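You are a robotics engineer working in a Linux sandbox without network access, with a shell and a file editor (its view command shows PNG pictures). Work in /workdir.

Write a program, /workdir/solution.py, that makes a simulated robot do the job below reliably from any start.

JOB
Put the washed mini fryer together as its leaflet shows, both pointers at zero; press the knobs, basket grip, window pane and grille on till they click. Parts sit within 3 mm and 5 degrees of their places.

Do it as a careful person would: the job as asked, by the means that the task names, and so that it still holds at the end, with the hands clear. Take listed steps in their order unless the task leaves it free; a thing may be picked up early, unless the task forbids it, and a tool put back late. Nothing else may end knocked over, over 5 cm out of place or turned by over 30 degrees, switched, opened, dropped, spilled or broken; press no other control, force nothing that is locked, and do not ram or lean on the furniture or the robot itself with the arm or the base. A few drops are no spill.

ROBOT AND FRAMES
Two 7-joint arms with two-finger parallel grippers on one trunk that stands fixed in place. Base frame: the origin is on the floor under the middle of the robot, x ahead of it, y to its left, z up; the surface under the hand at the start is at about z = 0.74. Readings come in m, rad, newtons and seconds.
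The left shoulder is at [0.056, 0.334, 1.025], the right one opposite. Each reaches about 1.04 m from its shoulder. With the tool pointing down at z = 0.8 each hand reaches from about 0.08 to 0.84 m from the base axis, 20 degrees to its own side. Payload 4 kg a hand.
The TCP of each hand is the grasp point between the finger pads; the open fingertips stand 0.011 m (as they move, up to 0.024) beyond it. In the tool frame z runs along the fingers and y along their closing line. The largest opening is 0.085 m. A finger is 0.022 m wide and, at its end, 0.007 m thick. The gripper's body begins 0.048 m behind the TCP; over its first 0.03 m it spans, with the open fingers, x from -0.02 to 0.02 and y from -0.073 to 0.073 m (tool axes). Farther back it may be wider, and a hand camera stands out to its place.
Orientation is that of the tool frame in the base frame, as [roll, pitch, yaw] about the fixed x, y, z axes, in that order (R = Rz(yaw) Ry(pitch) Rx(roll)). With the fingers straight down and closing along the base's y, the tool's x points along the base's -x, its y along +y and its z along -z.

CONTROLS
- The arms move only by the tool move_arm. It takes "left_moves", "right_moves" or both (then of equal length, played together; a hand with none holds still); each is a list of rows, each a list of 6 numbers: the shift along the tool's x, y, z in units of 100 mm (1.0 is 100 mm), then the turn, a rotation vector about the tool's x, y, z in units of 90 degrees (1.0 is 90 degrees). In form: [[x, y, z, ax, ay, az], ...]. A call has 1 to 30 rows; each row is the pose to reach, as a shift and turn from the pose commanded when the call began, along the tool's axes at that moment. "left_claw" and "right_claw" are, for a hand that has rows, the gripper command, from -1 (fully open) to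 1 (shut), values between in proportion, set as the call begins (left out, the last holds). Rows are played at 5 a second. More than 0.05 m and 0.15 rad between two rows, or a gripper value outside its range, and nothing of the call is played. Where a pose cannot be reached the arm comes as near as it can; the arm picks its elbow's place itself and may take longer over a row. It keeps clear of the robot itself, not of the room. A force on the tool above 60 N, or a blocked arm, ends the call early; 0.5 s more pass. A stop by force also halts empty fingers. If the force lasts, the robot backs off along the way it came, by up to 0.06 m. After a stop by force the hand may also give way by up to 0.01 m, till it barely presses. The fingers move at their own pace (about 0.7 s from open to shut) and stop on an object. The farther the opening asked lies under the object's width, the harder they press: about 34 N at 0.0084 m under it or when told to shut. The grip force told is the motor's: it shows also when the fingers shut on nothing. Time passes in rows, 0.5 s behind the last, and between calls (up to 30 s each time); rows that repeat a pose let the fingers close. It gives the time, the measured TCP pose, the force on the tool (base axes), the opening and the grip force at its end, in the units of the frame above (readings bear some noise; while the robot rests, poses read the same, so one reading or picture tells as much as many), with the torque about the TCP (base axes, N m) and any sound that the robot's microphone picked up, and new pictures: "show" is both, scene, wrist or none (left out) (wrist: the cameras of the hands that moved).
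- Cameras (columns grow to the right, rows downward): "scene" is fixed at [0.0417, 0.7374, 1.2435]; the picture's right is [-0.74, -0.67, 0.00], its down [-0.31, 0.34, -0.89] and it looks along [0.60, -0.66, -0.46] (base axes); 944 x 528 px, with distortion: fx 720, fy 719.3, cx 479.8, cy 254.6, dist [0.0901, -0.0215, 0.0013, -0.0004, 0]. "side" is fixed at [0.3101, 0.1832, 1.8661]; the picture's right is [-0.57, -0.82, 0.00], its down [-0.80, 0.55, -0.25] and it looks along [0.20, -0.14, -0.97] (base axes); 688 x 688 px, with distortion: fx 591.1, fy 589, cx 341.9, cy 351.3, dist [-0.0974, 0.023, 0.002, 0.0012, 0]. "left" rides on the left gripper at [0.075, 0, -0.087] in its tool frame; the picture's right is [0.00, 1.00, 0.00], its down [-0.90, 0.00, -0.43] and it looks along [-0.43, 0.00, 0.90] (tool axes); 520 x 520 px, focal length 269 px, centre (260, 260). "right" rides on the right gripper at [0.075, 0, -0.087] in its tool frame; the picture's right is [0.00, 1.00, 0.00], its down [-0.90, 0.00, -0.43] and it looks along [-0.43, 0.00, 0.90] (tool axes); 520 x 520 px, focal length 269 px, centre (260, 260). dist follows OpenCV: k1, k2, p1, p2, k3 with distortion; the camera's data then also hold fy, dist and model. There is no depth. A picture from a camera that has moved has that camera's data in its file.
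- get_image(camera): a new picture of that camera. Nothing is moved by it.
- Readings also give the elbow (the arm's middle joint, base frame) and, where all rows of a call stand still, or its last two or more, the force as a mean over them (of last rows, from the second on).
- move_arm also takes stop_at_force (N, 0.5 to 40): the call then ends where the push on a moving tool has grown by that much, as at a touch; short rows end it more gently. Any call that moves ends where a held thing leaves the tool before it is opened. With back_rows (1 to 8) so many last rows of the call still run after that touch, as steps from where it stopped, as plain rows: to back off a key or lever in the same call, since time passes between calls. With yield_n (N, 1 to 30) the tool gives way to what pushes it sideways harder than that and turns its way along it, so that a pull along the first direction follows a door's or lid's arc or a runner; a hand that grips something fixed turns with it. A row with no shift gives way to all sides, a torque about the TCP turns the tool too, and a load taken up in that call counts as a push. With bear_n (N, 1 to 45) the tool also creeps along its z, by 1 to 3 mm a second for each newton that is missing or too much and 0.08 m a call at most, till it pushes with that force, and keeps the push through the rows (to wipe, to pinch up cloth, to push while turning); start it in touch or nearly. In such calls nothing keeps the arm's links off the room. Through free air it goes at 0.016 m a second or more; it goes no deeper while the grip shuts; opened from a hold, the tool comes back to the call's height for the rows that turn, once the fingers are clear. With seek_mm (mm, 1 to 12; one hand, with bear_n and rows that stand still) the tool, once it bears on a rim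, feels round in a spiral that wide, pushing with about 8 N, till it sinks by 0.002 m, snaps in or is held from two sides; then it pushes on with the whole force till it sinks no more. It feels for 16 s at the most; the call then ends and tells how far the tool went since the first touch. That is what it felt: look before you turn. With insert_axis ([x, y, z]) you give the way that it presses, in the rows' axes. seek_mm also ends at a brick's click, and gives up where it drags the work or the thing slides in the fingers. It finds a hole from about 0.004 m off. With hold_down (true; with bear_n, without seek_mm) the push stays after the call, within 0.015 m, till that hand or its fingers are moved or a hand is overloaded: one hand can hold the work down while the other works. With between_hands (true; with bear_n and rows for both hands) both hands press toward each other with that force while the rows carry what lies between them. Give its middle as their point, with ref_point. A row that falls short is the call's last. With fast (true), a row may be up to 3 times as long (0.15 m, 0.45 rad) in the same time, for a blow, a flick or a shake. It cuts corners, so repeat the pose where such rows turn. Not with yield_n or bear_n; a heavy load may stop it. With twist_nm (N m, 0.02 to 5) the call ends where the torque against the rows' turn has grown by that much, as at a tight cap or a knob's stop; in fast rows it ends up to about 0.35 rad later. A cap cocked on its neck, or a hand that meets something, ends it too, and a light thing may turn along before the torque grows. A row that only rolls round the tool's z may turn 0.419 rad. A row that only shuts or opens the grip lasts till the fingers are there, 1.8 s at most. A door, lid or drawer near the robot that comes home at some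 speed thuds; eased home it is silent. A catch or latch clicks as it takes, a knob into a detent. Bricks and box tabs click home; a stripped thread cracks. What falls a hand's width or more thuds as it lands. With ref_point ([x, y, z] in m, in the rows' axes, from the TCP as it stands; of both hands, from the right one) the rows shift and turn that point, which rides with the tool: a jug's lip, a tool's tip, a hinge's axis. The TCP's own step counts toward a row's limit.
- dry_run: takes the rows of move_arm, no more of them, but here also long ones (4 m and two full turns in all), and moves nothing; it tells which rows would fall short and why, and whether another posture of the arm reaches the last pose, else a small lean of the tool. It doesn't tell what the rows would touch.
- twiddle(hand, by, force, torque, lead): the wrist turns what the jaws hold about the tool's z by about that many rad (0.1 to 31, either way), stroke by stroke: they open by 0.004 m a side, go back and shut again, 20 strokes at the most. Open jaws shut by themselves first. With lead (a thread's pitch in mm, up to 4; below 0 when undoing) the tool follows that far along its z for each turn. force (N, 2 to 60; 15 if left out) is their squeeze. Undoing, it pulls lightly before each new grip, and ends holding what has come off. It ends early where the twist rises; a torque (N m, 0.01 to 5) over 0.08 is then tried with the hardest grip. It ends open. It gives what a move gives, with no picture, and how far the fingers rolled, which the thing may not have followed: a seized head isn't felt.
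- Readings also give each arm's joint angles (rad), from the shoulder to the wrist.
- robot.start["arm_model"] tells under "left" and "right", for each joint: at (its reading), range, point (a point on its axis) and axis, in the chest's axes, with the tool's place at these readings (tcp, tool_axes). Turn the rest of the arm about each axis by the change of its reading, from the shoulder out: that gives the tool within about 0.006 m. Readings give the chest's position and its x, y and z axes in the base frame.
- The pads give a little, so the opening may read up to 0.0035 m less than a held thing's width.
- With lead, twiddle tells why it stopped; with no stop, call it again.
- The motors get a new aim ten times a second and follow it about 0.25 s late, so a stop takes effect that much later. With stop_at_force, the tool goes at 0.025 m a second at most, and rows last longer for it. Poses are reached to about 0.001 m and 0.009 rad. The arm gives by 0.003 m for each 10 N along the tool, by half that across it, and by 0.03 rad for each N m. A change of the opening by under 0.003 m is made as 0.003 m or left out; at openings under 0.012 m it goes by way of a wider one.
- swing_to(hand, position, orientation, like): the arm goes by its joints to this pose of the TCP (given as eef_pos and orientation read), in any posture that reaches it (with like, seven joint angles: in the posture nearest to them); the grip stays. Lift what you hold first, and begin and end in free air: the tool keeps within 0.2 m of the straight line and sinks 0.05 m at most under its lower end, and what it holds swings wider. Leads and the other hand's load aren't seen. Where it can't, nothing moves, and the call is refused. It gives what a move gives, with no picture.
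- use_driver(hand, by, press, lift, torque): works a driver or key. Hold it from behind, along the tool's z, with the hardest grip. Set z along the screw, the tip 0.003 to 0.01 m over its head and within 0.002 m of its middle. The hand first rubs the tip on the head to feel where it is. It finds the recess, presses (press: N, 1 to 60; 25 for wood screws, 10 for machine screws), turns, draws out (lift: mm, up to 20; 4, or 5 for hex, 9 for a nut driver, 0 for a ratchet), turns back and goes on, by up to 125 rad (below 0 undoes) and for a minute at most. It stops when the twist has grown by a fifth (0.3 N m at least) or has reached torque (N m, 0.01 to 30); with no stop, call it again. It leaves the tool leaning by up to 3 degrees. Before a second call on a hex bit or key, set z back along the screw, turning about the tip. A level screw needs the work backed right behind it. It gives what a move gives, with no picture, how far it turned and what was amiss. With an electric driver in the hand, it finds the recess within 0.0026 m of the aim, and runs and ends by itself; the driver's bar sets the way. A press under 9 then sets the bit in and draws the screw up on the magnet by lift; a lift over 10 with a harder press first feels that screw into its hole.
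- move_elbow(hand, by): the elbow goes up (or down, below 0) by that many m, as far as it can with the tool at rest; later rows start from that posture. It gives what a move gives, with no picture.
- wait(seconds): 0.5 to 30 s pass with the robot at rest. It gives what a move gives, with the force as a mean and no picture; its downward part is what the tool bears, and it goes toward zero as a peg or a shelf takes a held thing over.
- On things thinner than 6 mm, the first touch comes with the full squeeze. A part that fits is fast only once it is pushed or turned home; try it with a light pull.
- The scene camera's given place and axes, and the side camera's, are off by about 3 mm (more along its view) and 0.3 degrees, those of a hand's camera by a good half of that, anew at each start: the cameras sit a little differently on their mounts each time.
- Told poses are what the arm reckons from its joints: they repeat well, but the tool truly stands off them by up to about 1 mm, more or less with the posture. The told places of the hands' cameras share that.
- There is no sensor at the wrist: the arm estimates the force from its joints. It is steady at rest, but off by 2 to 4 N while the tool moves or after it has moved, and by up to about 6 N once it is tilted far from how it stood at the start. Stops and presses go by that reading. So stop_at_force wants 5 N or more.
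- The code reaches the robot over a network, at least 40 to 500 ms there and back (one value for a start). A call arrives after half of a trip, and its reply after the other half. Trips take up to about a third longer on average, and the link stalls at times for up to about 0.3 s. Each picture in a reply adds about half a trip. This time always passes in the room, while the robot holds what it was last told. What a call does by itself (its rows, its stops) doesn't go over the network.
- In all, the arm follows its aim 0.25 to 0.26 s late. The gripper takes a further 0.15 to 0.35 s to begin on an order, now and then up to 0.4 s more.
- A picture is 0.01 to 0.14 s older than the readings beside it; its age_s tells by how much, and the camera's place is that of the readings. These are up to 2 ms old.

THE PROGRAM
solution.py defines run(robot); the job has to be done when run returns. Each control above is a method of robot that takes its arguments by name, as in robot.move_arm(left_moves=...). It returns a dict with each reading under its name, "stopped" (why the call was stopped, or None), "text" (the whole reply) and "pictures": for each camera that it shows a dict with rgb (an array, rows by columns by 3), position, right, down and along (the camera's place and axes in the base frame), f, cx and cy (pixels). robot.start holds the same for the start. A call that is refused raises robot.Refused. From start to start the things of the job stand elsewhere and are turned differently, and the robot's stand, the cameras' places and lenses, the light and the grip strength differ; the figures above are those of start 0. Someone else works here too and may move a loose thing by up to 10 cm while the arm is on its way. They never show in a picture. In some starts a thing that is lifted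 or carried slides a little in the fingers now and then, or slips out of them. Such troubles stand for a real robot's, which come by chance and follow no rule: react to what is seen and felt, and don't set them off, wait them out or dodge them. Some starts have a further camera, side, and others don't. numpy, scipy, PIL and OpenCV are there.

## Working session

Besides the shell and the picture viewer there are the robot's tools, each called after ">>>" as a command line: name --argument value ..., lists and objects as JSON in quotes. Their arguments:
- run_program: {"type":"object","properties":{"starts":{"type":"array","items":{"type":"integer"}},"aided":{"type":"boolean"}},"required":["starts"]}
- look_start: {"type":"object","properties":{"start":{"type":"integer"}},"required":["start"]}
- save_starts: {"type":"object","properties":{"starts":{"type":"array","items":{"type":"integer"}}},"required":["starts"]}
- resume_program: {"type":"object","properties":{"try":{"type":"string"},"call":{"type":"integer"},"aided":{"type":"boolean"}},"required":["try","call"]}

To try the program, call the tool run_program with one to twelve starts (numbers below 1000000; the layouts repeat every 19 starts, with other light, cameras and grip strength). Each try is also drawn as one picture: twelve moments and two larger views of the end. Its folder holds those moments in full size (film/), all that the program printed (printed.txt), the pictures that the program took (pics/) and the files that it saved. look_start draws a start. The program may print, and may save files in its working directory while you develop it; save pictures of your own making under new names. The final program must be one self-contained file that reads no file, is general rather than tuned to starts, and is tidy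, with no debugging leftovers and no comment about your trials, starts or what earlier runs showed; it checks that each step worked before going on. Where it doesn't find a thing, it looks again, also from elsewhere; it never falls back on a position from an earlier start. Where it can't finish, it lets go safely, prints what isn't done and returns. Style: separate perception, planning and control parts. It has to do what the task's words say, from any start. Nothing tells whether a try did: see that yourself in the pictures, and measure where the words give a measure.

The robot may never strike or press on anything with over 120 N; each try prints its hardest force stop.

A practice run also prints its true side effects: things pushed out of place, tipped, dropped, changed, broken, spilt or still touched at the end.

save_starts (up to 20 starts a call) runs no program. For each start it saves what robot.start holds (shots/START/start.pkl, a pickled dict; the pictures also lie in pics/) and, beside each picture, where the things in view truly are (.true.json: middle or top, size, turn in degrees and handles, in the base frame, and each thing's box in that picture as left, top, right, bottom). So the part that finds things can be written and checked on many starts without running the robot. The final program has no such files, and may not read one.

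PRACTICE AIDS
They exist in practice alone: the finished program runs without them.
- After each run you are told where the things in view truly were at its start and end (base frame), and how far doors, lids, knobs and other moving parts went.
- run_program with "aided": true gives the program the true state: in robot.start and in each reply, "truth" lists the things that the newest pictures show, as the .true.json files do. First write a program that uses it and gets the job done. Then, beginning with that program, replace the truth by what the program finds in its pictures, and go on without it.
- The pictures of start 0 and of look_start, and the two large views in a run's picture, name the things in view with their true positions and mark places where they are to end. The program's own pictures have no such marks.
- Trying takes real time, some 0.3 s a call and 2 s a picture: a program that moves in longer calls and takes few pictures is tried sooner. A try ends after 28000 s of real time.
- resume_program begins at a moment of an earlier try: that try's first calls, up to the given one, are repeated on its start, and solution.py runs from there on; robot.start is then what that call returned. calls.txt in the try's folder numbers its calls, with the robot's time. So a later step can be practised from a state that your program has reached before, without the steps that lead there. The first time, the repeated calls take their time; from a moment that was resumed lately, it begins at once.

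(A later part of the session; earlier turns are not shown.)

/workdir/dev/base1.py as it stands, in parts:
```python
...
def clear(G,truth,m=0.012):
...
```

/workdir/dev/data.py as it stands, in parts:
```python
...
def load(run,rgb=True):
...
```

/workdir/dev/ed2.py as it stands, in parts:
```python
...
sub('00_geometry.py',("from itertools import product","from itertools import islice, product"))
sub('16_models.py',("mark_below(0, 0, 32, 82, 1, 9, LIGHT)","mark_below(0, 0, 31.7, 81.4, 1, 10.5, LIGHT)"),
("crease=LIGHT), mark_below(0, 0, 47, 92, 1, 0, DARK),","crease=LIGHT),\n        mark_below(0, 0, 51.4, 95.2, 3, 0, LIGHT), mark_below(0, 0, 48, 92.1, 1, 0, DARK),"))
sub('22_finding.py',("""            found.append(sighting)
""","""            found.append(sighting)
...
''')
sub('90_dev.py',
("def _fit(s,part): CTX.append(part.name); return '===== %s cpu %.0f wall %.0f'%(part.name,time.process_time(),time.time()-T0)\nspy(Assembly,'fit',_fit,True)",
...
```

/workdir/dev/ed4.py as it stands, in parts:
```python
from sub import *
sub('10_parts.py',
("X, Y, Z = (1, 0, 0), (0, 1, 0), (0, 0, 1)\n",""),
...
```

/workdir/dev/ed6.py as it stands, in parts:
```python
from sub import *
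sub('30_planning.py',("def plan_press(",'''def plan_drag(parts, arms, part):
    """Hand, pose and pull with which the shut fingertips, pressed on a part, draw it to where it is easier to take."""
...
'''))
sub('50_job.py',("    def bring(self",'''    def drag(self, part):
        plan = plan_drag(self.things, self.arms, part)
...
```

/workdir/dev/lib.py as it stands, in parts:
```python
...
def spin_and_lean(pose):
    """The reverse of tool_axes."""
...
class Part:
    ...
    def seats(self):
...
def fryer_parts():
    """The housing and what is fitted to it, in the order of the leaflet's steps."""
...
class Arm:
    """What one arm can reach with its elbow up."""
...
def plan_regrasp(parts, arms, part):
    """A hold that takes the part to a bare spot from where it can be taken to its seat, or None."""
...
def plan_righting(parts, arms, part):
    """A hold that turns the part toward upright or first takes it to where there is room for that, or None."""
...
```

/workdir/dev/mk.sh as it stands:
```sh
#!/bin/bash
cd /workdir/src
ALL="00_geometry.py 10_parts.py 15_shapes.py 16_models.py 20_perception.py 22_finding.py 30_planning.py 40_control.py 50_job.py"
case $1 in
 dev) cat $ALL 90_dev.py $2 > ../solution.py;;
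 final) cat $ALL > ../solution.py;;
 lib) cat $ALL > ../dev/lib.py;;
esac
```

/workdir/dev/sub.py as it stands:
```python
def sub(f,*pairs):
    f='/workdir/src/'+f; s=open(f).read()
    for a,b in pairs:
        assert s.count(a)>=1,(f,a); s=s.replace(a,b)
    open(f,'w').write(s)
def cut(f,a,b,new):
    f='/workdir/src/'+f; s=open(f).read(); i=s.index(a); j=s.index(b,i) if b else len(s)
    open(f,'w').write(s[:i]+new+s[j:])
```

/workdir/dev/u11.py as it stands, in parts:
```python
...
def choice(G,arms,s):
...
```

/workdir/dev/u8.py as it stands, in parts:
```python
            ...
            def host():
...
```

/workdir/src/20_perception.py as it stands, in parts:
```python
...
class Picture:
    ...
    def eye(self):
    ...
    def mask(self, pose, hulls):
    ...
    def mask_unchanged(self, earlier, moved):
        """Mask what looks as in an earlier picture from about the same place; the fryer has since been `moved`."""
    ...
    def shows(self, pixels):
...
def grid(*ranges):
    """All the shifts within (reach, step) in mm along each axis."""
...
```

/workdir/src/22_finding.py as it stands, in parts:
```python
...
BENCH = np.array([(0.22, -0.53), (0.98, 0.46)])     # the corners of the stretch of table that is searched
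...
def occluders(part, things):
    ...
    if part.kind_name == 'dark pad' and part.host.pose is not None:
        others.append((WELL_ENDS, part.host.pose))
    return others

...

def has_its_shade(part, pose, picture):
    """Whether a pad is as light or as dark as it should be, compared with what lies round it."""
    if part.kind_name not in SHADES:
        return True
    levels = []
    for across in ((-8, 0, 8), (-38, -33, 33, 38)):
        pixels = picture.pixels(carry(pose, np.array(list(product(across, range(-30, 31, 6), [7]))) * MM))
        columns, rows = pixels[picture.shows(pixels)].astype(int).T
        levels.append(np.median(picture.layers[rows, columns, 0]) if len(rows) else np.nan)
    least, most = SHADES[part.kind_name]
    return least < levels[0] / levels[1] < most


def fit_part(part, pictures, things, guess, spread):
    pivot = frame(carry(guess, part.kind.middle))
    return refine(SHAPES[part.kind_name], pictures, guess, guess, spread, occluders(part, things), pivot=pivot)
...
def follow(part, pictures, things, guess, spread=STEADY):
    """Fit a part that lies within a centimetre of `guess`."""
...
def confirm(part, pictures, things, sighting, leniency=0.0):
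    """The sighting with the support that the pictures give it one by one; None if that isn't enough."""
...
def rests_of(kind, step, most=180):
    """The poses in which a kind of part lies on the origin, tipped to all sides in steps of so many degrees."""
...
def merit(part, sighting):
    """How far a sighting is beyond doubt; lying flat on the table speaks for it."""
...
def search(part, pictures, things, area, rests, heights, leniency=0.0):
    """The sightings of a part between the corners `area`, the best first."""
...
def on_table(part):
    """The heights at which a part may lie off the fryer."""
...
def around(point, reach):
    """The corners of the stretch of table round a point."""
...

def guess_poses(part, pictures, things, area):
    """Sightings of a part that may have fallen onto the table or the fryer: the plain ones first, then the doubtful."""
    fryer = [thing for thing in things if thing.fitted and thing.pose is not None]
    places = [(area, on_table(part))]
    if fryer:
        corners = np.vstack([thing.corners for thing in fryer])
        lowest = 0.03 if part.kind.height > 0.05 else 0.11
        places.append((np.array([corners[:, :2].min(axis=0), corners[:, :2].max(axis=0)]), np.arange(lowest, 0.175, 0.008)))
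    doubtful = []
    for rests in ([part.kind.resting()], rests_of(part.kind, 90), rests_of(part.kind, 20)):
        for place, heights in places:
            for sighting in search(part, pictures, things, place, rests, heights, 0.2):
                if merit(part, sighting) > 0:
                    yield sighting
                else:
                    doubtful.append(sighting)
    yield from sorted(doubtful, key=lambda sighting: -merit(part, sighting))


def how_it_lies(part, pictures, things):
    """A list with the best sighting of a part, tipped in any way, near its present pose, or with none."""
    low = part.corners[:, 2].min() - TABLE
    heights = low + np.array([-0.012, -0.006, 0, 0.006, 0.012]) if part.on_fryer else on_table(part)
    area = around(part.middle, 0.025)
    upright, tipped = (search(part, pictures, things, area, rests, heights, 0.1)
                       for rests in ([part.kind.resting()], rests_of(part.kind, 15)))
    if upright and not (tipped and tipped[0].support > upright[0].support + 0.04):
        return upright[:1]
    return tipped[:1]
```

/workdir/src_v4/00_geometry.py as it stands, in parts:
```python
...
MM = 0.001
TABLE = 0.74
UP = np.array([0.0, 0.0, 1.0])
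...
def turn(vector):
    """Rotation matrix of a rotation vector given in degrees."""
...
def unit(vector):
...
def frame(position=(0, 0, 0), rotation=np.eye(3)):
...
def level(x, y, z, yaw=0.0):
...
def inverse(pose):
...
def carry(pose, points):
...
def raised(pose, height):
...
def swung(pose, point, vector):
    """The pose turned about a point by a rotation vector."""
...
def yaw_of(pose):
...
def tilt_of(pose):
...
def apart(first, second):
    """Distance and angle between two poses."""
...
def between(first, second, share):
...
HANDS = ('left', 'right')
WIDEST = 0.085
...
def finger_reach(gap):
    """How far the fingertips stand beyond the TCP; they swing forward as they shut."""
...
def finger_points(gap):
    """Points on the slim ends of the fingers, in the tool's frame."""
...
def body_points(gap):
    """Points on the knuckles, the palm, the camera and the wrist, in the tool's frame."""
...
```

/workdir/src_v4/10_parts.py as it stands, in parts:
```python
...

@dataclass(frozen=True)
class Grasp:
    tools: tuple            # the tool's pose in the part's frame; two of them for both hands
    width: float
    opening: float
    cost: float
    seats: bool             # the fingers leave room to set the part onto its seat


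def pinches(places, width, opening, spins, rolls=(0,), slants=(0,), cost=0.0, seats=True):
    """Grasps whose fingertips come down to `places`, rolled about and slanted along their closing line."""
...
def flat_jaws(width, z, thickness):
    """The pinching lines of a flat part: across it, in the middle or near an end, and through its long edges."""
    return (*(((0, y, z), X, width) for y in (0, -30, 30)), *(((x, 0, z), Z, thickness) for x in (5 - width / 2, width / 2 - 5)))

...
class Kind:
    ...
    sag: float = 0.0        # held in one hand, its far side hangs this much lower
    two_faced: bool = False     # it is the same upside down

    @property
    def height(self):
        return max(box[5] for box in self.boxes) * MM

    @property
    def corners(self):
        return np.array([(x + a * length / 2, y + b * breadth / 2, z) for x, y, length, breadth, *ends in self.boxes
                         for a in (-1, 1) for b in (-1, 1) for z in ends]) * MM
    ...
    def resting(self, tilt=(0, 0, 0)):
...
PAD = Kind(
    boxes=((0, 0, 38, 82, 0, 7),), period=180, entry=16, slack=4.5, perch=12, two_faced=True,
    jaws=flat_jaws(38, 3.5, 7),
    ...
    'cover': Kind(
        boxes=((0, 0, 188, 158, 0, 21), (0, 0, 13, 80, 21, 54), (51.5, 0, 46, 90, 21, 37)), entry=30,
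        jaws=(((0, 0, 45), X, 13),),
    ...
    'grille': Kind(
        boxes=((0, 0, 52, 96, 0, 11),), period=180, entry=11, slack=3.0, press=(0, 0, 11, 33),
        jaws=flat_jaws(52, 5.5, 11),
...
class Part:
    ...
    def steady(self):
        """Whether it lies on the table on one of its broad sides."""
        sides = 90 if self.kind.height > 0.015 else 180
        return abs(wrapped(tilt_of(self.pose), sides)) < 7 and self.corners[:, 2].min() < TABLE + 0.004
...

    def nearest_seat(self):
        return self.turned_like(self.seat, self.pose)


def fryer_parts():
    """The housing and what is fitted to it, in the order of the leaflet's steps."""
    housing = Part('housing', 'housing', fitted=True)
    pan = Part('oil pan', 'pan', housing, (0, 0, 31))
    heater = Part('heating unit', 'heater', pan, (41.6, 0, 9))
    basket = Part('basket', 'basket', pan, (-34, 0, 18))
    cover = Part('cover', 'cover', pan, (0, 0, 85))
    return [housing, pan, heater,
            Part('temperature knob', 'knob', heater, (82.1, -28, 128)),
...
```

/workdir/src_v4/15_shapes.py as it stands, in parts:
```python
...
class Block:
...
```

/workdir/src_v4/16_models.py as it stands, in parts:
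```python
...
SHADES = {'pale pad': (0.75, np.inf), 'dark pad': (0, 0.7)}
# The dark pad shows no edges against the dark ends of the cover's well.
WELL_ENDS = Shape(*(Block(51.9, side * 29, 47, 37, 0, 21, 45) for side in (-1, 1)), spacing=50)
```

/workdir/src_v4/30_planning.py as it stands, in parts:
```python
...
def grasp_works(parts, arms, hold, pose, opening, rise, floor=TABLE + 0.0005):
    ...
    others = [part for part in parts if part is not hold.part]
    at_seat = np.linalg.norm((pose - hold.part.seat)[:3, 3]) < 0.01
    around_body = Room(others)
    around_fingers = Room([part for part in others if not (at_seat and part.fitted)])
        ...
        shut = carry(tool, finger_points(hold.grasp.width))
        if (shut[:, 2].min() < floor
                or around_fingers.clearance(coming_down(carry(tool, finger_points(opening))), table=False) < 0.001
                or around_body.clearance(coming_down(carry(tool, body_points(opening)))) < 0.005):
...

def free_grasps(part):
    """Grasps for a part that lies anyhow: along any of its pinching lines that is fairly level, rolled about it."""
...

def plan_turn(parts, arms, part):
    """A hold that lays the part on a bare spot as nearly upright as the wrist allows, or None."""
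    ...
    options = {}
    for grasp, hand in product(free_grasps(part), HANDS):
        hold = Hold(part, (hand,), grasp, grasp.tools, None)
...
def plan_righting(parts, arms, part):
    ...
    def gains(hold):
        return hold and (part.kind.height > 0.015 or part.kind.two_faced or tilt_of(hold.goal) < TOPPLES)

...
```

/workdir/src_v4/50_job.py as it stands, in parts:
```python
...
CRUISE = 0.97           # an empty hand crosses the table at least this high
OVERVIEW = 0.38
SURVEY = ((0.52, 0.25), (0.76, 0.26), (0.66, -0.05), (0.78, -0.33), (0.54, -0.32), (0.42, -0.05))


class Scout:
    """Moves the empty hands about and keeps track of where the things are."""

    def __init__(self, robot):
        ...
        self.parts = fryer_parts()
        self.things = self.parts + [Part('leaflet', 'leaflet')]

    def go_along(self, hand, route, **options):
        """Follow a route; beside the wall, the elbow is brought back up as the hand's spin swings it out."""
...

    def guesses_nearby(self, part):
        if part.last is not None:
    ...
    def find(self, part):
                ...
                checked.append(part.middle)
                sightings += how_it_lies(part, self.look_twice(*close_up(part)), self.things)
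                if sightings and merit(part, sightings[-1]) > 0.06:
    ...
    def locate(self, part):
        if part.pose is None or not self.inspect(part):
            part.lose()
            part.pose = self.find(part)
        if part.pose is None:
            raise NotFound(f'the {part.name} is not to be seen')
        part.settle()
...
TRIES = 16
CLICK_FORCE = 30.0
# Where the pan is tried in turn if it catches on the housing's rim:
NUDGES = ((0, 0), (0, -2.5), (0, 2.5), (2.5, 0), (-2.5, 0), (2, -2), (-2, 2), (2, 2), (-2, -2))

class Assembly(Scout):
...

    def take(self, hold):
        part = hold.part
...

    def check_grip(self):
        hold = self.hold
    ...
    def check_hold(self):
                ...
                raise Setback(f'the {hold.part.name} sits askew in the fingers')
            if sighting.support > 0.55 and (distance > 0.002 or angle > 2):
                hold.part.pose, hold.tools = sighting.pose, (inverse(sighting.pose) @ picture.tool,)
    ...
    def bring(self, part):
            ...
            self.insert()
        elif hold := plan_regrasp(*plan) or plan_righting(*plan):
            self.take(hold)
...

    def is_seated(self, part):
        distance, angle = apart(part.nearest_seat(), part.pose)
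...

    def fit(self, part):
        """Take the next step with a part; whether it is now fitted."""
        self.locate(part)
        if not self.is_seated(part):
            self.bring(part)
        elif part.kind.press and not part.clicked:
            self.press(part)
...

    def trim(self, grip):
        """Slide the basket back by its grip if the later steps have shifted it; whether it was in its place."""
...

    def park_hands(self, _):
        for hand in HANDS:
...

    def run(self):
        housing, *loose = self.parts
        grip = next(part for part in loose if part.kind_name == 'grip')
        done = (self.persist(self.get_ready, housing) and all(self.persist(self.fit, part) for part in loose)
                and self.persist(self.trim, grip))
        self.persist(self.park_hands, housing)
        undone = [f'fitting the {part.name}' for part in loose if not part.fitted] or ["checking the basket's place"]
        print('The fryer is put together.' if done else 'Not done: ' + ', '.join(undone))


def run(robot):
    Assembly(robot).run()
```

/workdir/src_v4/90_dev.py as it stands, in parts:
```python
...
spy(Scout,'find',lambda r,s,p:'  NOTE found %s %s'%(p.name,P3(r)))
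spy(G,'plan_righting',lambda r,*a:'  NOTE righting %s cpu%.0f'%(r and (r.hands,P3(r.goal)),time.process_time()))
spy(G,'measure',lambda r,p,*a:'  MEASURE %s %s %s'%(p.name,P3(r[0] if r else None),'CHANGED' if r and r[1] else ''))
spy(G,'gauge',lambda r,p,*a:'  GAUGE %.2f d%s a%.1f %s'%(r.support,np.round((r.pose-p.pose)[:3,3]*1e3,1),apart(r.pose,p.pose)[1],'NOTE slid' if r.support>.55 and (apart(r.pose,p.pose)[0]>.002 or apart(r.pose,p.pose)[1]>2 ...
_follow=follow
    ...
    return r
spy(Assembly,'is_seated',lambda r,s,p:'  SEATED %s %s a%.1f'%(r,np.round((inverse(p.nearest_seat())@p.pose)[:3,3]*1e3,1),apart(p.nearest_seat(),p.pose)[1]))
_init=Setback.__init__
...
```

View /workdir/v/m.png

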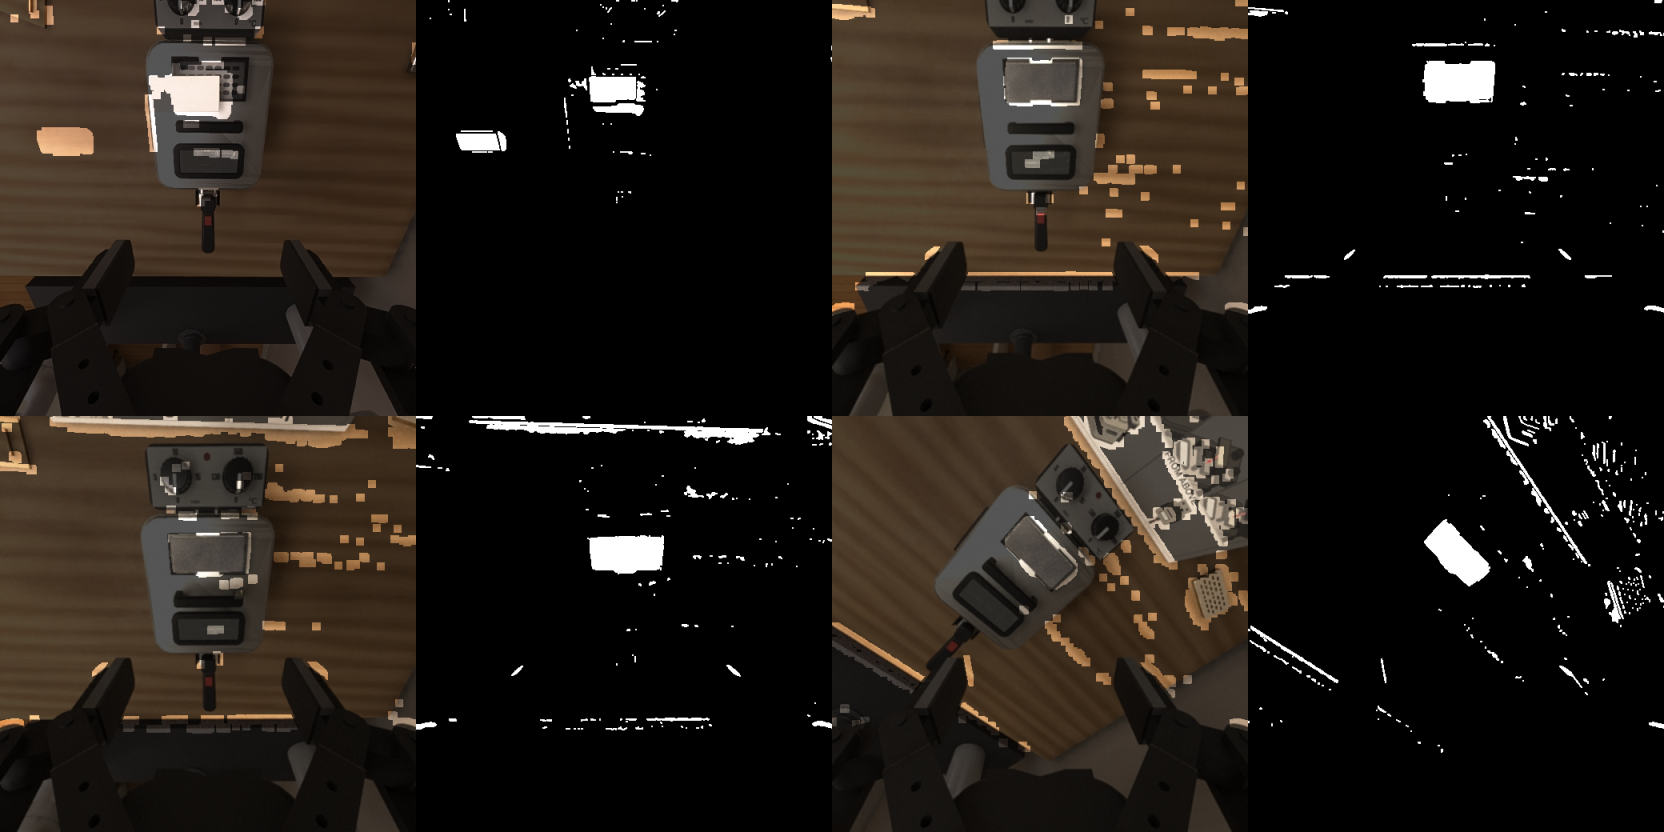

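```bash
cd /workdir/dev; python3 - <<'E'
from sub import *
# ---- parts
sub('10_parts.py',
("(0, 0, 13, 80, 21, 54), (51.5, 0, 46, 90, 21, 37)), entry=30,","(0, 0, 13, 80, 21, 54), *((51.5, y, 46, 32, 21, 36) for y in (-29, 29))), entry=30,"),
("period=180, entry=11, slack=3.0,","period=180, entry=11, slack=4,"),
("for y in (0, -30, 30)), *(((x, 0, z)","for y in (0, -15, 15, -30, 30)), *(((x, 0, z)"),
("    two_faced: bool = False     # it is the same upside down\n","    two_faced: bool = False     # it is the same upside down\n    sunken: bool = False        # its seat is down in a well, where its height and tilt are hard to see\n"),
("perch=12, two_faced=True,","perch=12, two_faced=True, sunken=True,"),
('''    @property
    def corners(self):
        return np.array([(x + a''','''    @property
    def flat(self):
        return self.height < 0.015

    @property
    def corners(self):
        return np.array([(x + a'''),
("sides = 90 if self.kind.height > 0.015 else 180","sides = 180 if self.kind.flat else 90"),
('''    def nearest_seat(self):
        return self.turned_like(self.seat, self.pose)
''','''    def nearest_seat(self):
        return self.turned_like(self.seat, self.pose)

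    def is_seated(self):
        error = inverse(self.nearest_seat()) @ self.pose
        distance, angle = apart(np.eye(4), error)
        if self.clicked:
            return distance < 0.015
        if self.kind.sunken:
            return abs(error[:2, 3]).max() < 0.002 and distance < 0.006 and angle < 8.5
        return distance < 0.003 and angle < 4
'''))
sub('16_models.py',("# The dark pad shows no edges against the dark ends of the cover's well.\nWELL_ENDS = Shape(*(Block(51.9, side * 29, 47, 37, 0, 21, 45) for side in (-1, 1)), spacing=50)",
"""# The dark pad shows no edges against the dark walls of the cover's well.
WELL_WALLS = Shape(*(Block(51.9 + x, side * y, length, breadth, 0, 21, 45) for side in (-1, 1)
                     for x, y, length, breadth in ((0, 42.5, 47, 7), (-20.5, 29, 7, 35), (20.5, 29, 7, 35))), spacing=50)"""))
# ---- finding
sub('22_finding.py',('WELL_ENDS','WELL_WALLS'))
cut('22_finding.py','def has_its_shade','def fit_part','''def has_its_shade(part, pose, picture):
    """Whether a pad is all over as light or as dark as it should be, compared with what lies round it."""
    if part.kind_name not in SHADES or picture.changed is not None:
        return True
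    levels = []
    for across in ((-12, 0, 12), (-38, -33, 33, 38)):
        pixels = picture.pixels(carry(pose, np.array(list(product(across, range(-36, 37, 6), [7]))) * MM))
        columns, rows = pixels[picture.shows(pixels)].astype(int).T
        levels.append(picture.layers[rows, columns, 0] if len(rows) else np.nan)
    darkest, lightest = np.percentile(levels[0], (5, 95)) / np.median(levels[1])
    least, most = SHADES[part.kind_name]
    return least < darkest and lightest < most


''')
cut('22_finding.py','def guess_poses',None,'''def guess_poses(part, pictures, things, area):
    """Sightings of a part that may have tumbled over the table: the plain ones first, then the doubtful."""
    doubtful = []
    for rests in ([part.kind.resting()], rests_of(part.kind, 90), rests_of(part.kind, 20)):
        for sighting in search(part, pictures, things, area, rests, on_table(part), 0.2):
            if merit(part, sighting) > 0:
                yield sighting
            else:
                doubtful.append(sighting)
    yield from sorted(doubtful, key=lambda sighting: -merit(part, sighting))


def how_it_lies(part, pictures, things, area, heights):
    """A list with the best sighting of a part, tipped in any way, in a small area, or with none."""
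    upright, tipped = (search(part, pictures, things, area, rests, heights, 0.1)
                       for rests in ([part.kind.resting()], rests_of(part.kind, 15)))
    if upright and not (tipped and merit(part, tipped[0]) > merit(part, upright[0]) + 0.04):
        return upright[:1]
    return tipped[:1]


def changed_places(part, pictures):
    """The places at which something of the part's size best accounts for what has changed in the pictures."""
    radius = SHAPES[part.kind_name].radius
    points = np.append(BENCH.mean(axis=0), TABLE + 0.1) + grid((380, 10), (490, 10), (95, 10))
    votes = []
    for picture in pictures:
        shares = cv2.GaussianBlur(np.float32(picture.changed), None, 1.2 * radius * picture.focal)
        votes.append(ndimage.map_coordinates(shares, picture.pixels(points).T[::-1], order=1))
    scores = np.sort(votes, axis=0)[-2]
    scores = (scores > 0.12) * (scores + np.mean(votes, axis=0))
    while scores.max() > 0:
        place = points[scores.argmax()]
        yield place
        scores[np.linalg.norm((points - place) * (1, 1, 0.3), axis=1) < radius + 0.02] = 0


def how_it_fell(part, pictures, things, place):
    """A list with the best sighting of a part near a place on the table or the fryer, or with none."""
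    radius, height = SHAPES[part.kind_name].radius, place[2] - TABLE
    levels = [on_table(part)] if height < radius + 0.03 else []
    if height > 0.04 and min(thing.distances(place[None])[0] for thing in things if thing.fitted) < 0.02 + radius / 2:
        levels.append(np.arange(height + 0.015, max(height - radius - 0.015, 0.02), -0.005 - radius / 15))
    area = around(place, 0.02 + radius / 2)
    found = [sighting for heights in levels for sighting in how_it_lies(part, pictures, things, area, heights)]
    return sorted(found, key=lambda sighting: -merit(part, sighting))[:1]
''')
# ---- planning
sub('30_planning.py',
("at_seat = np.linalg.norm((pose - hold.part.seat)[:3, 3]) < 0.01\n","at_seat = hold.grasp.seats and tilt_of(pose) < 10 and np.linalg.norm((pose - hold.part.seat)[:3, 3]) < 0.01\n"),
("(part.kind.height > 0.015 or part.kind.two_faced","(not part.kind.flat or part.kind.two_faced"),
("for grasp, hand in product(free_grasps(part), HANDS):","for grasp, hand in product([*seat_grasps(part), *free_grasps(part)], HANDS):"))
cut('30_planning.py','def free_grasps','def plan_turn','''def pinching_lines(part):
    """Place, direction, width and depth of the part's fairly level pinching lines; on a flat part, also levelled."""
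    for place, direction, width in part.kind.jaws:
        place, across = carry(part.pose, np.array(place) * MM), part.pose[:3, :3] @ direction
        if abs(across[2]) < 0.7:
            yield place, across, width * MM, 0.006
        if part.kind.flat and direction == X and 0.1 < abs(across[2]) < 0.55:
            yield place, unit(across * (1, 1, 0)), width * MM, 0.006 + abs(across[2]) * width * MM / 2


def free_grasps(part):
    """Grasps for a part that lies anyhow: along its pinching lines, rolled about them."""
    lowest = part.corners[:, 2].min()
    floor = lowest + 0.002 if lowest > TABLE + 0.006 else TABLE + 0.0012
    for (place, across, gap, depth), side, roll in product(pinching_lines(part), (1, -1), range(-50, 51, 10)):
        across = side * across
        along = turn(across * roll) @ unit(across * across[2] - UP)
        tool = frame(place + along * (depth - finger_reach(gap)), np.column_stack([np.cross(across, along), across, along]))
        lift = max(floor - carry(tool, finger_points(gap))[:, 2].min(), 0)
        tool = raised(tool, lift)
        if lift < 0.013 and part.distances(carry(tool, body_points(gap))).min() > 0.003:
            for spare, extra in ((0.018, 0), (0.008, 15))[:1 + part.on_fryer]:
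                cost = 0.2 * abs(roll) + 20 * abs(across[2]) + extra
                yield Grasp((inverse(part.pose) @ tool,), gap, min(gap + spare, WIDEST), cost, False)


def seat_grasps(part):
    """Grasps through the notches of the well for a part that lies askew in it."""
    for grasp in part.kind.grasps if part.kind.sunken else ():
        tool = part.seat @ grasp.tools[0]
        along, across, depth = carry(inverse(tool), part.middle)
        tool = tool @ frame((0, across, 0))
        if (grasp.seats and abs(along) < 0.035 and abs(across) < 0.02 and 0 < finger_reach(grasp.width) - depth < 0.022
                and part.distances(coming_down(carry(tool, finger_points(grasp.opening)))).min() > 0.001):
            yield replace(grasp, tools=(inverse(part.pose) @ tool,), cost=grasp.cost - 10)


''')
# ---- job
sub('50_job.py',
("        self.things = self.parts + [Part('leaflet', 'leaflet')]\n","        self.things = self.parts + [Part('leaflet', 'leaflet')]\n        self.record = None\n"),
('''class Scout:
''','''@dataclass
class Record:
    """How a part's seat and the table beside it looked before the part was handled."""
    part: Part
    seat: np.ndarray
    views: list             # (hand, picture)


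class Scout:
'''),
('''    def guesses_nearby(''','''    def keep_record(self, part):
        self.record = Record(part, part.seat, [])
        for aside in (0.12, 0, -0.12):
            target = np.append(part.seat[:2, 3] + (0.02, aside), FRYER_TOP)
            if view := plan_view(Room(self.things), self.arms, target, 0.26):
                self.travel(*view)
                picture = self.look(view[0])
                if part.pose is not None:
                    picture.mask(part.pose, part.kind.corners.reshape(-1, 8, 3))
                self.record.views.append((view[0], picture))

    def find_fallen(self, part):
        """Look for a part where the pictures now differ from the record; whether it is there."""
        if self.record is None or self.record.part is not part or len(self.record.views) < 2:
            return False
        pictures = []
        for hand, earlier in self.record.views:
            self.travel(hand, earlier.tool)
            pictures.append(self.look(hand))
            pictures[-1].mask_unchanged(earlier, part.seat @ inverse(self.record.seat))
        for place in islice(changed_places(part, pictures), 3):
            part.pose = part.seat
            if np.linalg.norm((place - part.middle)[:2]) < 0.015 and self.inspect(part) and part.is_seated():
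                return True
            for sighting in how_it_fell(part, pictures, self.things, place):
                part.pose = sighting.pose
                if part.on_fryer or self.inspect(part):
                    return True
        part.pose = None
        return False

    def guesses_nearby('''),
("sightings += how_it_lies(part, self.look_twice(*close_up(part)), self.things)",
 "pictures = self.look_twice(*close_up(part))\n                sightings += how_it_lies(part, pictures, self.things, around(part.middle, 0.025), on_table(part))"),
('''            part.lose()
            part.pose = self.find(part)
        if part.pose is None:''','''            part.lose()
            if not self.find_fallen(part):
                part.pose = self.find(part)
        if part.pose is None:'''),
("OVERVIEW = 0.38\n","OVERVIEW = 0.38\nFRYER_TOP = 0.88\n"),
("(distance > 0.002 or angle > 2):","(distance > 0.0015 or angle > 2):"),
('''        """Take the next step with a part; whether it is now fitted."""
        self.locate(part)
        if not self.is_seated(part):''','''        """Take the next step with a part; whether it is now fitted."""
        if self.record is None or self.record.part is not part:
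            self.keep_record(part)
        self.locate(part)
        if not part.is_seated():'''))
cut('50_job.py','    def is_seated(self, part)','    def fit(self','')
cut('50_job.py','    def take(self, hold)','    def check_grip','''    def aim(self, hold, hover):
        """Measure the part once more from above it; one on the fryer goes by what it lies on."""
        part = hold.part
        if part.on_fryer:
            before = part.host.pose
            self.check_host(part, self.look(hold.hands[0]))
            part.pose = part.host.pose @ inverse(before) @ part.pose
            return
        for _ in range(3):
            views = [[self.look(hand)] for hand in hold.hands]
            sightings = [confirm(part, view, self.things, follow(part, view, self.things, part.pose), 0.1 + 0.1 * part.upset)
                         for view in views]
            if not all(sightings):
                raise Setback(f'the {part.name} has moved')
            distance, angle = apart(part.pose, sightings[0].pose)
            part.pose = between(sightings[0].pose, sightings[-1].pose, 0.5)
            if distance < 0.003 and angle < 3:
                break
            self.shift(hold.above(hover))

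    def take(self, hold):
        part = hold.part
        part.shunned += (part.pose @ hold.tools[0],)
        tips = carry(part.pose @ hold.tools[0], finger_points(hold.grasp.opening))[:, 2].min()
        hover = part.corners[:, 2].max() - tips + 0.03
        for hand, tool in hold.above(hover).items():
            elbow_room = frame((0, 0.05 * self.arms[hand].side * (len(hold.hands) - 1), 0))
            self.travel(hand, elbow_room @ tool, hold.grasp.opening, alone=len(hold.hands) == 1)
        if len(hold.hands) == 2:
            self.shift(hold.above(hover))
        self.aim(hold, hover)
        self.shift(hold.above(hover - 0.02))
        if self.lower(hold.above(0)) > (0.002 if hold.grasp.seats else 0.003):
            raise Setback(f'the fingers met something above the {part.name}')
        self.driver.grip(hold.hands, 0)
        self.hold, hold.origin = hold, part.pose
        self.check_grip()
        part.shunned = part.shunned[:-1]

''')
cut('50_job.py','    def trim(self','    def park_hands','''    def trim(self, part):
        """Turn a knob back to zero, or slide the basket back by its grip, if it is off; whether it ends in its place."""
        for allowed in (0.5, 0.7, 0.9):
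            if not self.inspect(part):
                raise NotFound(f'the {part.name} is not to be seen')
            goal = plan_trim(part)
            if np.all(np.less(apart(part.pose, goal), allowed * TOLERANCES)):
                return True
            hold = plan_hold(self.things, self.arms, part, part.pose, [part.pose], seating=True)
            if hold is None:
                raise NotFound(f'there is no way to the {part.name}')
            correction = inverse(part.pose) @ goal
            self.take(hold)
            self.shift(hold.at(part.pose @ correction))
            self.check_grip()
            self.release()
        raise NotFound(f'the {part.name} does not stay in its place')

    def check_fryer(self, _):
        self.locate_fryer()
        return True

''')
cut('50_job.py','    def run(self)','def run(robot)','''    def run(self):
        housing, *loose = self.parts
        handles = [part for part in loose if part.kind_name in ('knob', 'grip')]
        steps = [('finding the parts', self.get_ready, housing), *((f'fitting the {part.name}', self.fit, part) for part in loose),
                 ('checking the fryer', self.check_fryer, housing), *((f'checking the {part.name}', self.trim, part) for part in handles)]
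        while steps and self.persist(*steps[0][1:]):
            steps.pop(0)
        self.persist(self.park_hands, housing)
        print('Not done: ' + ', '.join(step[0] for step in steps) if steps else 'The fryer is put together.')


''')
sub('50_job.py',("CLICK_FORCE = 30.0\n","CLICK_FORCE = 30.0\nTOLERANCES = np.array([0.003, 5.0])\n"))
open('/workdir/src/30_planning.py','a').write('''

def plan_trim(part):
    """The pose that a fitted knob should be turned to, or the basket's grip be slid to."""
    if part.kind_name == 'knob':
        return part.pose @ level(0, 0, 0, -yaw_of(inverse(part.seat) @ part.pose))
    wanted = part.host.seat @ frame(np.array(part.place) * MM)
    return frame(-(inverse(wanted) @ part.pose)[0, 3] * wanted[:3, 0]) @ part.pose
''')
sub('90_dev.py',("spy(Assembly,'is_seated',lambda r,s,p:","spy(Part,'is_seated',lambda r,p:"),
("spy(G,'plan_righting'","spy(Scout,'find_fallen',lambda r,s,p:'  NOTE fallen %s %s cpu%.0f'%(p.name,P3(p.pose),time.process_time()))\nspy(G,'how_it_fell',lambda r,p,pics,T,place:'  FELL %s %s'%(place.round(3),[(round(x.support,2),round(x.seen,2),P3(x.pose)) for x in r]))\nspy(G,'plan_trim',lambda r,p:'  TRIM %s %.4f %.1f'%(p.name,*apart(r,p.pose)))\nspy(G,'plan_righting'"),
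("apart(r.pose,p.pose)[0]>.002","apart(r.pose,p.pose)[0]>.0025"))
E
grep -n "is_possible" -A8 ../src/22_finding.py | head -12; cat ../src/50_job.py | grep -n "locate_fryer"
```

```text
156:def is_possible(part, things, sighting):
157-    """Whether enough of the part shows, and it isn't sunk into the table or into a thing beside it."""
158-    lying = replace(part, pose=sighting.pose)
159-    points = carry(sighting.pose, SHAPES[part.kind_name].points[::5])
160-    if sighting.seen < (0.55 if lying.upset else 0.4) or points[:, 2].min() < TABLE - 0.008:
161-        return False
162-    return lying.on_fryer or not lying.upset or all(thing.distances(points).min() > -0.014 for thing in known(things, part))
163-
164-
--
174:        if sighting and is_possible(part, things, sighting):
175-            found.append(sighting)
203:    def locate_fryer(self):
494:                    self.locate_fryer()
540:        self.locate_fryer()
```

```bash
cd /workdir/dev; python3 - <<'E'
from sub import *
sub('22_finding.py',("if sighting.seen < (0.55 if lying.upset else 0.4) or","if sighting.seen < (0.35 if lying.on_fryer else 0.55 if lying.upset else 0.4) or"))
E
cat > h_top.py <<'E'
import os
SEED=int(os.getcwd().split('start')[-1]); RNG=np.random.default_rng(SEED+1000)
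W={'heating unit':.25,'temperature knob':.35,'timer knob':.3,'basket':.25,'basket grip':.4,'cover':.25,'window pane':.8}
DROP={k:1 for k,w in W.items() if RNG.random()<w}; DROP.update({'grease filter pad':2,'charcoal filter pad':2,'grille':1}); say('NOTE drops',DROP)
_convey=Assembly.convey
def convey(s,pose,via=(),sag=0.0):
    h=s.hold; name=h.part.name
    if sys._getframe(1).f_code.co_name=='insert' and DROP.get(name,0)>0:
        DROP[name]-=1; n=h.hands[0]; side=np.sign(h.part.pose[1,3]-pose[1,3]); flat=h.part.kind.flat
        off=np.array([RNG.normal(0,.004),side*(RNG.normal(0,.003) if RNG.random()<(.5 if flat else .2) else RNG.uniform(0,.09 if flat else .13)),0.004])
        _convey(s,frame(off)@pose,via)
        t=s.driver.aims[n]; v=RNG.normal(0,4 if flat else 1,3); s.driver.move({n:[swung(t,t[:3,3],v)]})
        say('NOTE DROP',name,np.round(off*1e3),np.round(v))
        s.driver.grip([n],min(h.grasp.width+0.012,WIDEST)); s.driver.call('wait',seconds=0.5); s.driver.move({n:[raised(s.driver.aims[n],0.05 if not flat else .02)]}); s.driver.grip([n],0)
        s.check_grip()
    if sys._getframe(1).f_code.co_name=='insert' and name=='timer knob' and SEED%2:
        TW.append(1)
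    return _convey(s,pose,via,sag)
TW=[]
_release=Assembly.release
def release(s):
    if TW and s.hold.part.name=='timer knob' and s.hold.part.clicked:
        TW.clear(); n=s.hold.hands[0]; p=s.hold.part.pose; a=RNG.choice([-4,4,8]); say('NOTE TWIST',a); s.shift(s.hold.at(p@level(0,0,0,a)))
    _release(s)
Assembly.convey=convey; Assembly.release=release
E
bash mk.sh dev ../dev/h_top.py; cd ..; python3 -c "import solution" && rm -f log.txt
```

```text
Traceback (most recent call last):
  File "<string>", line 1, in <module>
    import solution
  File "/workdir/solution.py", line 2224, in <module>
    SEED=int(os.getcwd().split('start')[-1]); RNG=np.random.default_rng(SEED+1000)
ValueError: invalid literal for int() with base 10: '/workdir'
```

```bash
cd /workdir/dev; bash mk.sh lib; cat > w7.py <<'E'
import pickle,time,sys
from lib import *
from data import load
start=pickle.load(open('/workdir/shots/0/start.pkl','rb')); arms={h:Arm(h,start) for h in HANDS}
s=[s for s in load('022_start75') if s['n']==245][0]
T=fryer_parts()+[Part('leaflet','leaflet')]
for t in T: t.pose,t.fitted=s['poses'][t.name]
N={t.name:t for t in T}; cov=N['cover'].pose
def P3(M): return '(%.4f %.4f %.4f y%.1f t%.1f)'%(*M[:3,3],yaw_of(M),tilt_of(M))
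def rel(x,y,z,yaw=0,rx=0,ry=0): return cov@frame(np.array([x,y,z])*MM,turn((0,0,yaw))@turn((rx,ry,0)))
def test(name,pose,tag):
    p=N[name]; old=p.pose; p.pose=pose; t=time.time(); plan=T,arms,p
    how='seat'; h=None if p.upset else plan_hold(*plan,p.pose,p.seats(),seating=True)
    if not h: how='regrasp'; h=plan_regrasp(*plan)
    if not h: how='right'; h=plan_righting(*plan)
    if h:
        tool=inverse(cov)@pose@h.tools[0]; tips=carry(tool,finger_points(h.grasp.width)); sp,le=spin_and_lean(pose@h.tools[0])
        print(tag,how,h.hands,'w%.0f/%.0f'%(h.grasp.width*1e3,h.grasp.opening*1e3),'spin %.0f'%sp,le.round(),'tips',(tips[::3].mean(0)*1e3).round(1),'low %.1f'%(tips[:,2].min()*1e3),P3(h.goal),'%.1fs'%(time.time()-t))
    else: print(tag,'NONE %.1fs'%(time.time()-t))
    p.pose=old
g='grease filter pad'
test(g,rel(38,28,36.2,1),'69 on rim'); test(g,rel(45.8,0,30.3,-2.4,0,24),'75 lean'); test(g,rel(57,0,30.3,2,0,-24),'lean far')
test(g,rel(51.5,10,29.8,0,11.5,0),'end up'); test(g,rel(51.5,32,34,0,17,0),'end up 32'); test(g,rel(54,55,33,3,-20,0),'off the end'); test(g,rel(56,3,36.2,8),'on rim yaw'); test(g,rel(75,0,36.2,3),'on far rim')
test(g,rel(30,0,36.2,3),'near handle'); test(g,rel(84,0,30,0,0,35),'far slope'); test(g,rel(20,0,31,0,0,-50),'near slope'); test(g,rel(56,3,36.2,60),'across')
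N[g].pose=rel(51.5,0,22); N[g].fitted=True; g='charcoal filter pad'
test(g,rel(47,0,32.6,1,0,11),'dark lean'); test(g,rel(51.5,8,33,0,5.6,0),'dark end'); test(g,rel(51.5,30,36,0,8,0),'dark end30')
N[g].pose=rel(51.5,0,29); N[g].fitted=True; g='grille'
test(g,rel(55,0,32,1,0,9),'grille askew'); test(g,rel(52,12,33,1,-5,0),'grille y'); test(g,rel(50,50,33,1,-18,0),'grille off')
E
python3 w7.py
```

```text
69 on rim regrasp ('right',) w82/85 spin -179 [-0.  0.] tips [38. 28. 37.] low 37.0 (0.5400 0.1400 0.7400 y0.0 t0.0) 0.8s
75 lean right ('right',) w38/52 spin 90 [-0. -5.] tips [47.2  0.  24.2] low 23.2 (0.5390 0.1396 0.7520 y61.5 t17.6) 4.7s
lean far right ('right',) w38/52 spin 90 [-0. -5.] tips [55.6 -0.  24.2] low 23.2 (0.5390 0.1399 0.7519 y148.1 t17.5) 24.3s
end up regrasp ('right',) w38/52 spin 90 [-0. 12.] tips [51.5  9.8 31. ] low 28.8 (0.5400 -0.2200 0.7400 y0.0 t0.0) 0.2s
end up 32 regrasp ('right',) w38/52 spin -90 [ 0. 17.] tips [51.5 31.6 35.1] low 31.9 (0.5400 0.1400 0.7400 y0.0 t0.0) 0.3s
off the end regrasp ('left',) w38/52 spin -87 [  1. -20.] tips [54.  55.4 34.1] low 30.4 (0.5400 0.1400 0.7400 y0.0 t0.0) 0.3s
on rim yaw seat ('right',) w38/52 spin -82 [-0.  0.] tips [56.   3.  37.4] low 37.4 (0.6465 -0.0507 0.8786 y-0.3 t0.2) 0.0s
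on far rim regrasp ('right',) w82/85 spin -177 [-0.  0.] tips [75. -0. 37.] low 37.0 (0.5400 -0.2200 0.7400 y0.0 t0.0) 0.5s
near handle regrasp ('right',) w82/85 spin -177 [-0.  0.] tips [30. -0. 37.] low 37.0 (0.5400 -0.2200 0.7400 y0.0 t0.0) 0.9s
far slope NONE 1.6s
near slope regrasp ('right',) w82/85 spin 180 [40. -0.] tips [20.5  0.  30.6] low 23.6 (0.5400 -0.2200 0.7400 y0.0 t0.0) 0.2s
across seat ('right',) w38/52 spin 150 [-0.  0.] tips [56.   3.  37.4] low 37.4 (0.6465 -0.0507 0.8786 y-0.3 t0.2) 0.0s
dark lean regrasp ('right',) w38/52 spin 90 [-8.  5.] tips [47.4  0.  34.7] low 30.2 (0.5400 -0.2200 0.7400 y0.0 t0.0) 0.2s
dark end seat ('right',) w38/52 spin -90 [-0.  6.] tips [51.5  7.9 34.2] low 33.1 (0.6465 -0.0507 0.8856 y-0.3 t0.2) 0.0s
dark end30 seat ('right',) w38/52 spin -90 [-0.  8.] tips [51.5 29.8 37.2] low 35.7 (0.6465 -0.0507 0.8856 y-0.3 t0.2) 0.0s
grille askew seat ('right',) w52/68 spin -90 [-5.  6.] tips [55.8  0.  37.1] low 33.1 (0.6465 -0.0507 0.8846 y-0.3 t0.2) 0.0s
grille y seat ('right',) w52/68 spin -89 [-0. -5.] tips [52.  12.2 35.5] low 34.5 (0.6465 -0.0507 0.8846 y-0.3 t0.2) 0.0s
grille off regrasp ('left',) w52/68 spin -89 [  0. -18.] tips [50.  50.8 35.4] low 32.0 (0.5400 0.1400 0.7400 y0.0 t0.0) 0.2s
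```

```bash
cd /workdir/dev; python3 - <<'E'
from sub import *
sub('30_planning.py',
("at_seat = hold.grasp.seats and tilt_of(pose) < 10 and np.linalg.norm((pose - hold.part.seat)[:3, 3]) < 0.01\n",
"off_seat = abs((pose - hold.part.seat)[:3, 3]) / (0.01, 0.002 if hold.part.kind.sunken else 0.01, 0.01)\n    at_seat = hold.grasp.seats and tilt_of(pose) < 10 and off_seat.max() < 1\n"),
("""        if (shut[:, 2].min() < floor
""","""        if (shut[:, 2].min() < floor or around_fingers.clearance(shut, table=False) < 0.0005
"""))
sub('50_job.py',("""        elif hold := plan_regrasp(*plan) or plan_righting(*plan):""",
"""        elif hold := (part.kind.flat and part.on_fryer and plan_turn(*plan)) or plan_regrasp(*plan) or plan_righting(*plan):"""))
E
bash mk.sh lib; sed -i "s/    if not h: how='regrasp'/    if not h: how='turn'; h=plan_turn(*plan)\n    if not h: how='regrasp'/" w7.py; python3 w7.py; cat u11.py | head -30
```

```text
69 on rim turn ('right',) w38/56 spin -89 [-0. -0.] tips [37.5 58.  38. ] low 38.0 (0.5400 0.1400 0.7401 y0.0 t0.1) 2.1s
75 lean turn ('right',) w38/52 spin 90 [-0. -5.] tips [47.2  0.  24.2] low 23.2 (0.5390 0.1396 0.7520 y61.5 t17.6) 1.5s
lean far turn ('right',) w38/52 spin 90 [-0. -5.] tips [55.6 -0.  24.2] low 23.2 (0.5390 0.1399 0.7519 y148.1 t17.5) 2.2s
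end up turn ('right',) w38/52 spin 90 [3. 5.] tips [52.  -0.  24.2] low 21.9 (0.5396 0.1400 0.7456 y59.9 t7.2) 1.5s
end up 32 turn ('right',) w38/52 spin 90 [-3.  5.] tips [51.  -0.  25.6] low 23.3 (0.5400 0.1402 0.7424 y60.6 t3.5) 2.5s
off the end turn ('left',) w38/56 spin -87 [  1. -20.] tips [52.6 82.3 24.8] low 21.0 (0.5400 0.1400 0.7401 y0.0 t0.1) 1.0s
on rim yaw seat ('right',) w38/52 spin -82 [-0.  0.] tips [56.   3.  37.4] low 37.4 (0.6465 -0.0507 0.8786 y-0.3 t0.2) 0.0s
on far rim regrasp ('right',) w82/85 spin -177 [-0.  0.] tips [75. -0. 37.] low 37.0 (0.5400 -0.2200 0.7400 y0.0 t0.0) 0.9s
near handle regrasp ('right',) w82/85 spin -177 [-0.  0.] tips [30. -0. 37.] low 37.0 (0.5400 -0.2200 0.7400 y0.0 t0.0) 1.2s
far slope NONE 1.7s
near slope regrasp ('right',) w82/85 spin 180 [40. -0.] tips [20.5  0.  30.6] low 23.6 (0.5400 -0.2200 0.7400 y0.0 t0.0) 0.4s
across seat ('right',) w38/52 spin 150 [-0.  0.] tips [56.   3.  37.4] low 37.4 (0.6465 -0.0507 0.8786 y-0.3 t0.2) 0.0s
dark lean turn ('right',) w38/52 spin 90 [-0. -5.] tips [47.7 -0.  31.2] low 30.2 (0.5396 0.1398 0.7454 y61.9 t7.7) 1.6s
dark end seat ('right',) w38/52 spin -90 [-0. 11.] tips [51.5  7.8 35.1] low 33.1 (0.6465 -0.0507 0.8856 y-0.3 t0.2) 0.0s
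dark end30 seat ('right',) w38/52 spin -90 [-0.  3.] tips [51.5 29.7 38.1] low 37.6 (0.6465 -0.0507 0.8856 y-0.3 t0.2) 0.0s
grille askew seat ('right',) w52/68 spin -90 [-5.  6.] tips [55.8  0.  37.1] low 33.1 (0.6465 -0.0507 0.8846 y-0.3 t0.2) 0.0s
grille y seat ('right',) w52/68 spin -89 [-0. -5.] tips [52.  12.2 35.5] low 34.5 (0.6465 -0.0507 0.8846 y-0.3 t0.2) 0.0s
grille off turn ('left',) w52/70 spin -89 [  0. -10.] tips [50.  50.6 32.3] low 30.4 (0.5400 0.1397 0.7424 y0.0 t2.9) 1.5s
from s3 import *
build(('00_geometry','10_parts','15_shapes','16_models','20_perception','22_finding','30_planning'))
import vis; globals().update({k:v for k,v in vars(vis).items() if not k.startswith('__')})
from s3 import things_of
old={}; exec(''.join(open(f'/workdir/src_v3/{f}.py').read() for f in('00_geometry','10_parts','30_planning')),old)
start=pickle.load(open(sorted(glob.glob('/workdir/shots/*/start.pkl'))[0],'rb'))
A={h:Arm(h,start) for h in HANDS}; AO={h:old['Arm'](h,start) for h in HANDS}
def mk(G,s):
    T=G['fryer_parts']()+[G['Part']('leaflet','leaflet')]
    for t in T: t.pose,t.fitted=s['poses'][t.name]
    return T,[t for t in T if t.name==s['part']][0]
def choice(G,arms,s):
    T,p=mk(G,s); h=G['plan_hold'](T,arms,p,p.pose,p.seats(),True); tag='seat'
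    if not h: h=G['plan_regrasp'](T,arms,p); tag='regrasp'
    if not h:
        r=G['plan_rake'](T,arms,p); return 'rake',r and (r[0],np.round(spin_and_lean(r[2])[1]).tolist())
    a=spin_and_lean(p.pose@h.tools[0]); return tag,h.hands,round(a[0]),np.round(a[1]).tolist()
n=0
for run in [os.path.basename(d) for d in sorted(glob.glob('/workdir/runs/01[2469]*')+glob.glob('/workdir/runs/020*5[2347]'))]:
    S=load(run); done=set()
    if len(S[0]['poses'])<13: continue
    for s in S:
        if s['part'] and s['part'] not in done and s['part']!='housing' and s['why'].startswith('look_at<inspect') and s['poses'][s['part']][0] is not None:
            done.add(s['part']); a,b=choice(old,AO,s),choice(globals(),A,s); n+=1
            if a!=b or b[1] is None: print(run[-2:],s['part'],s['poses'][s['part']][0][:2,3].round(2),a,b)
print(n)
```

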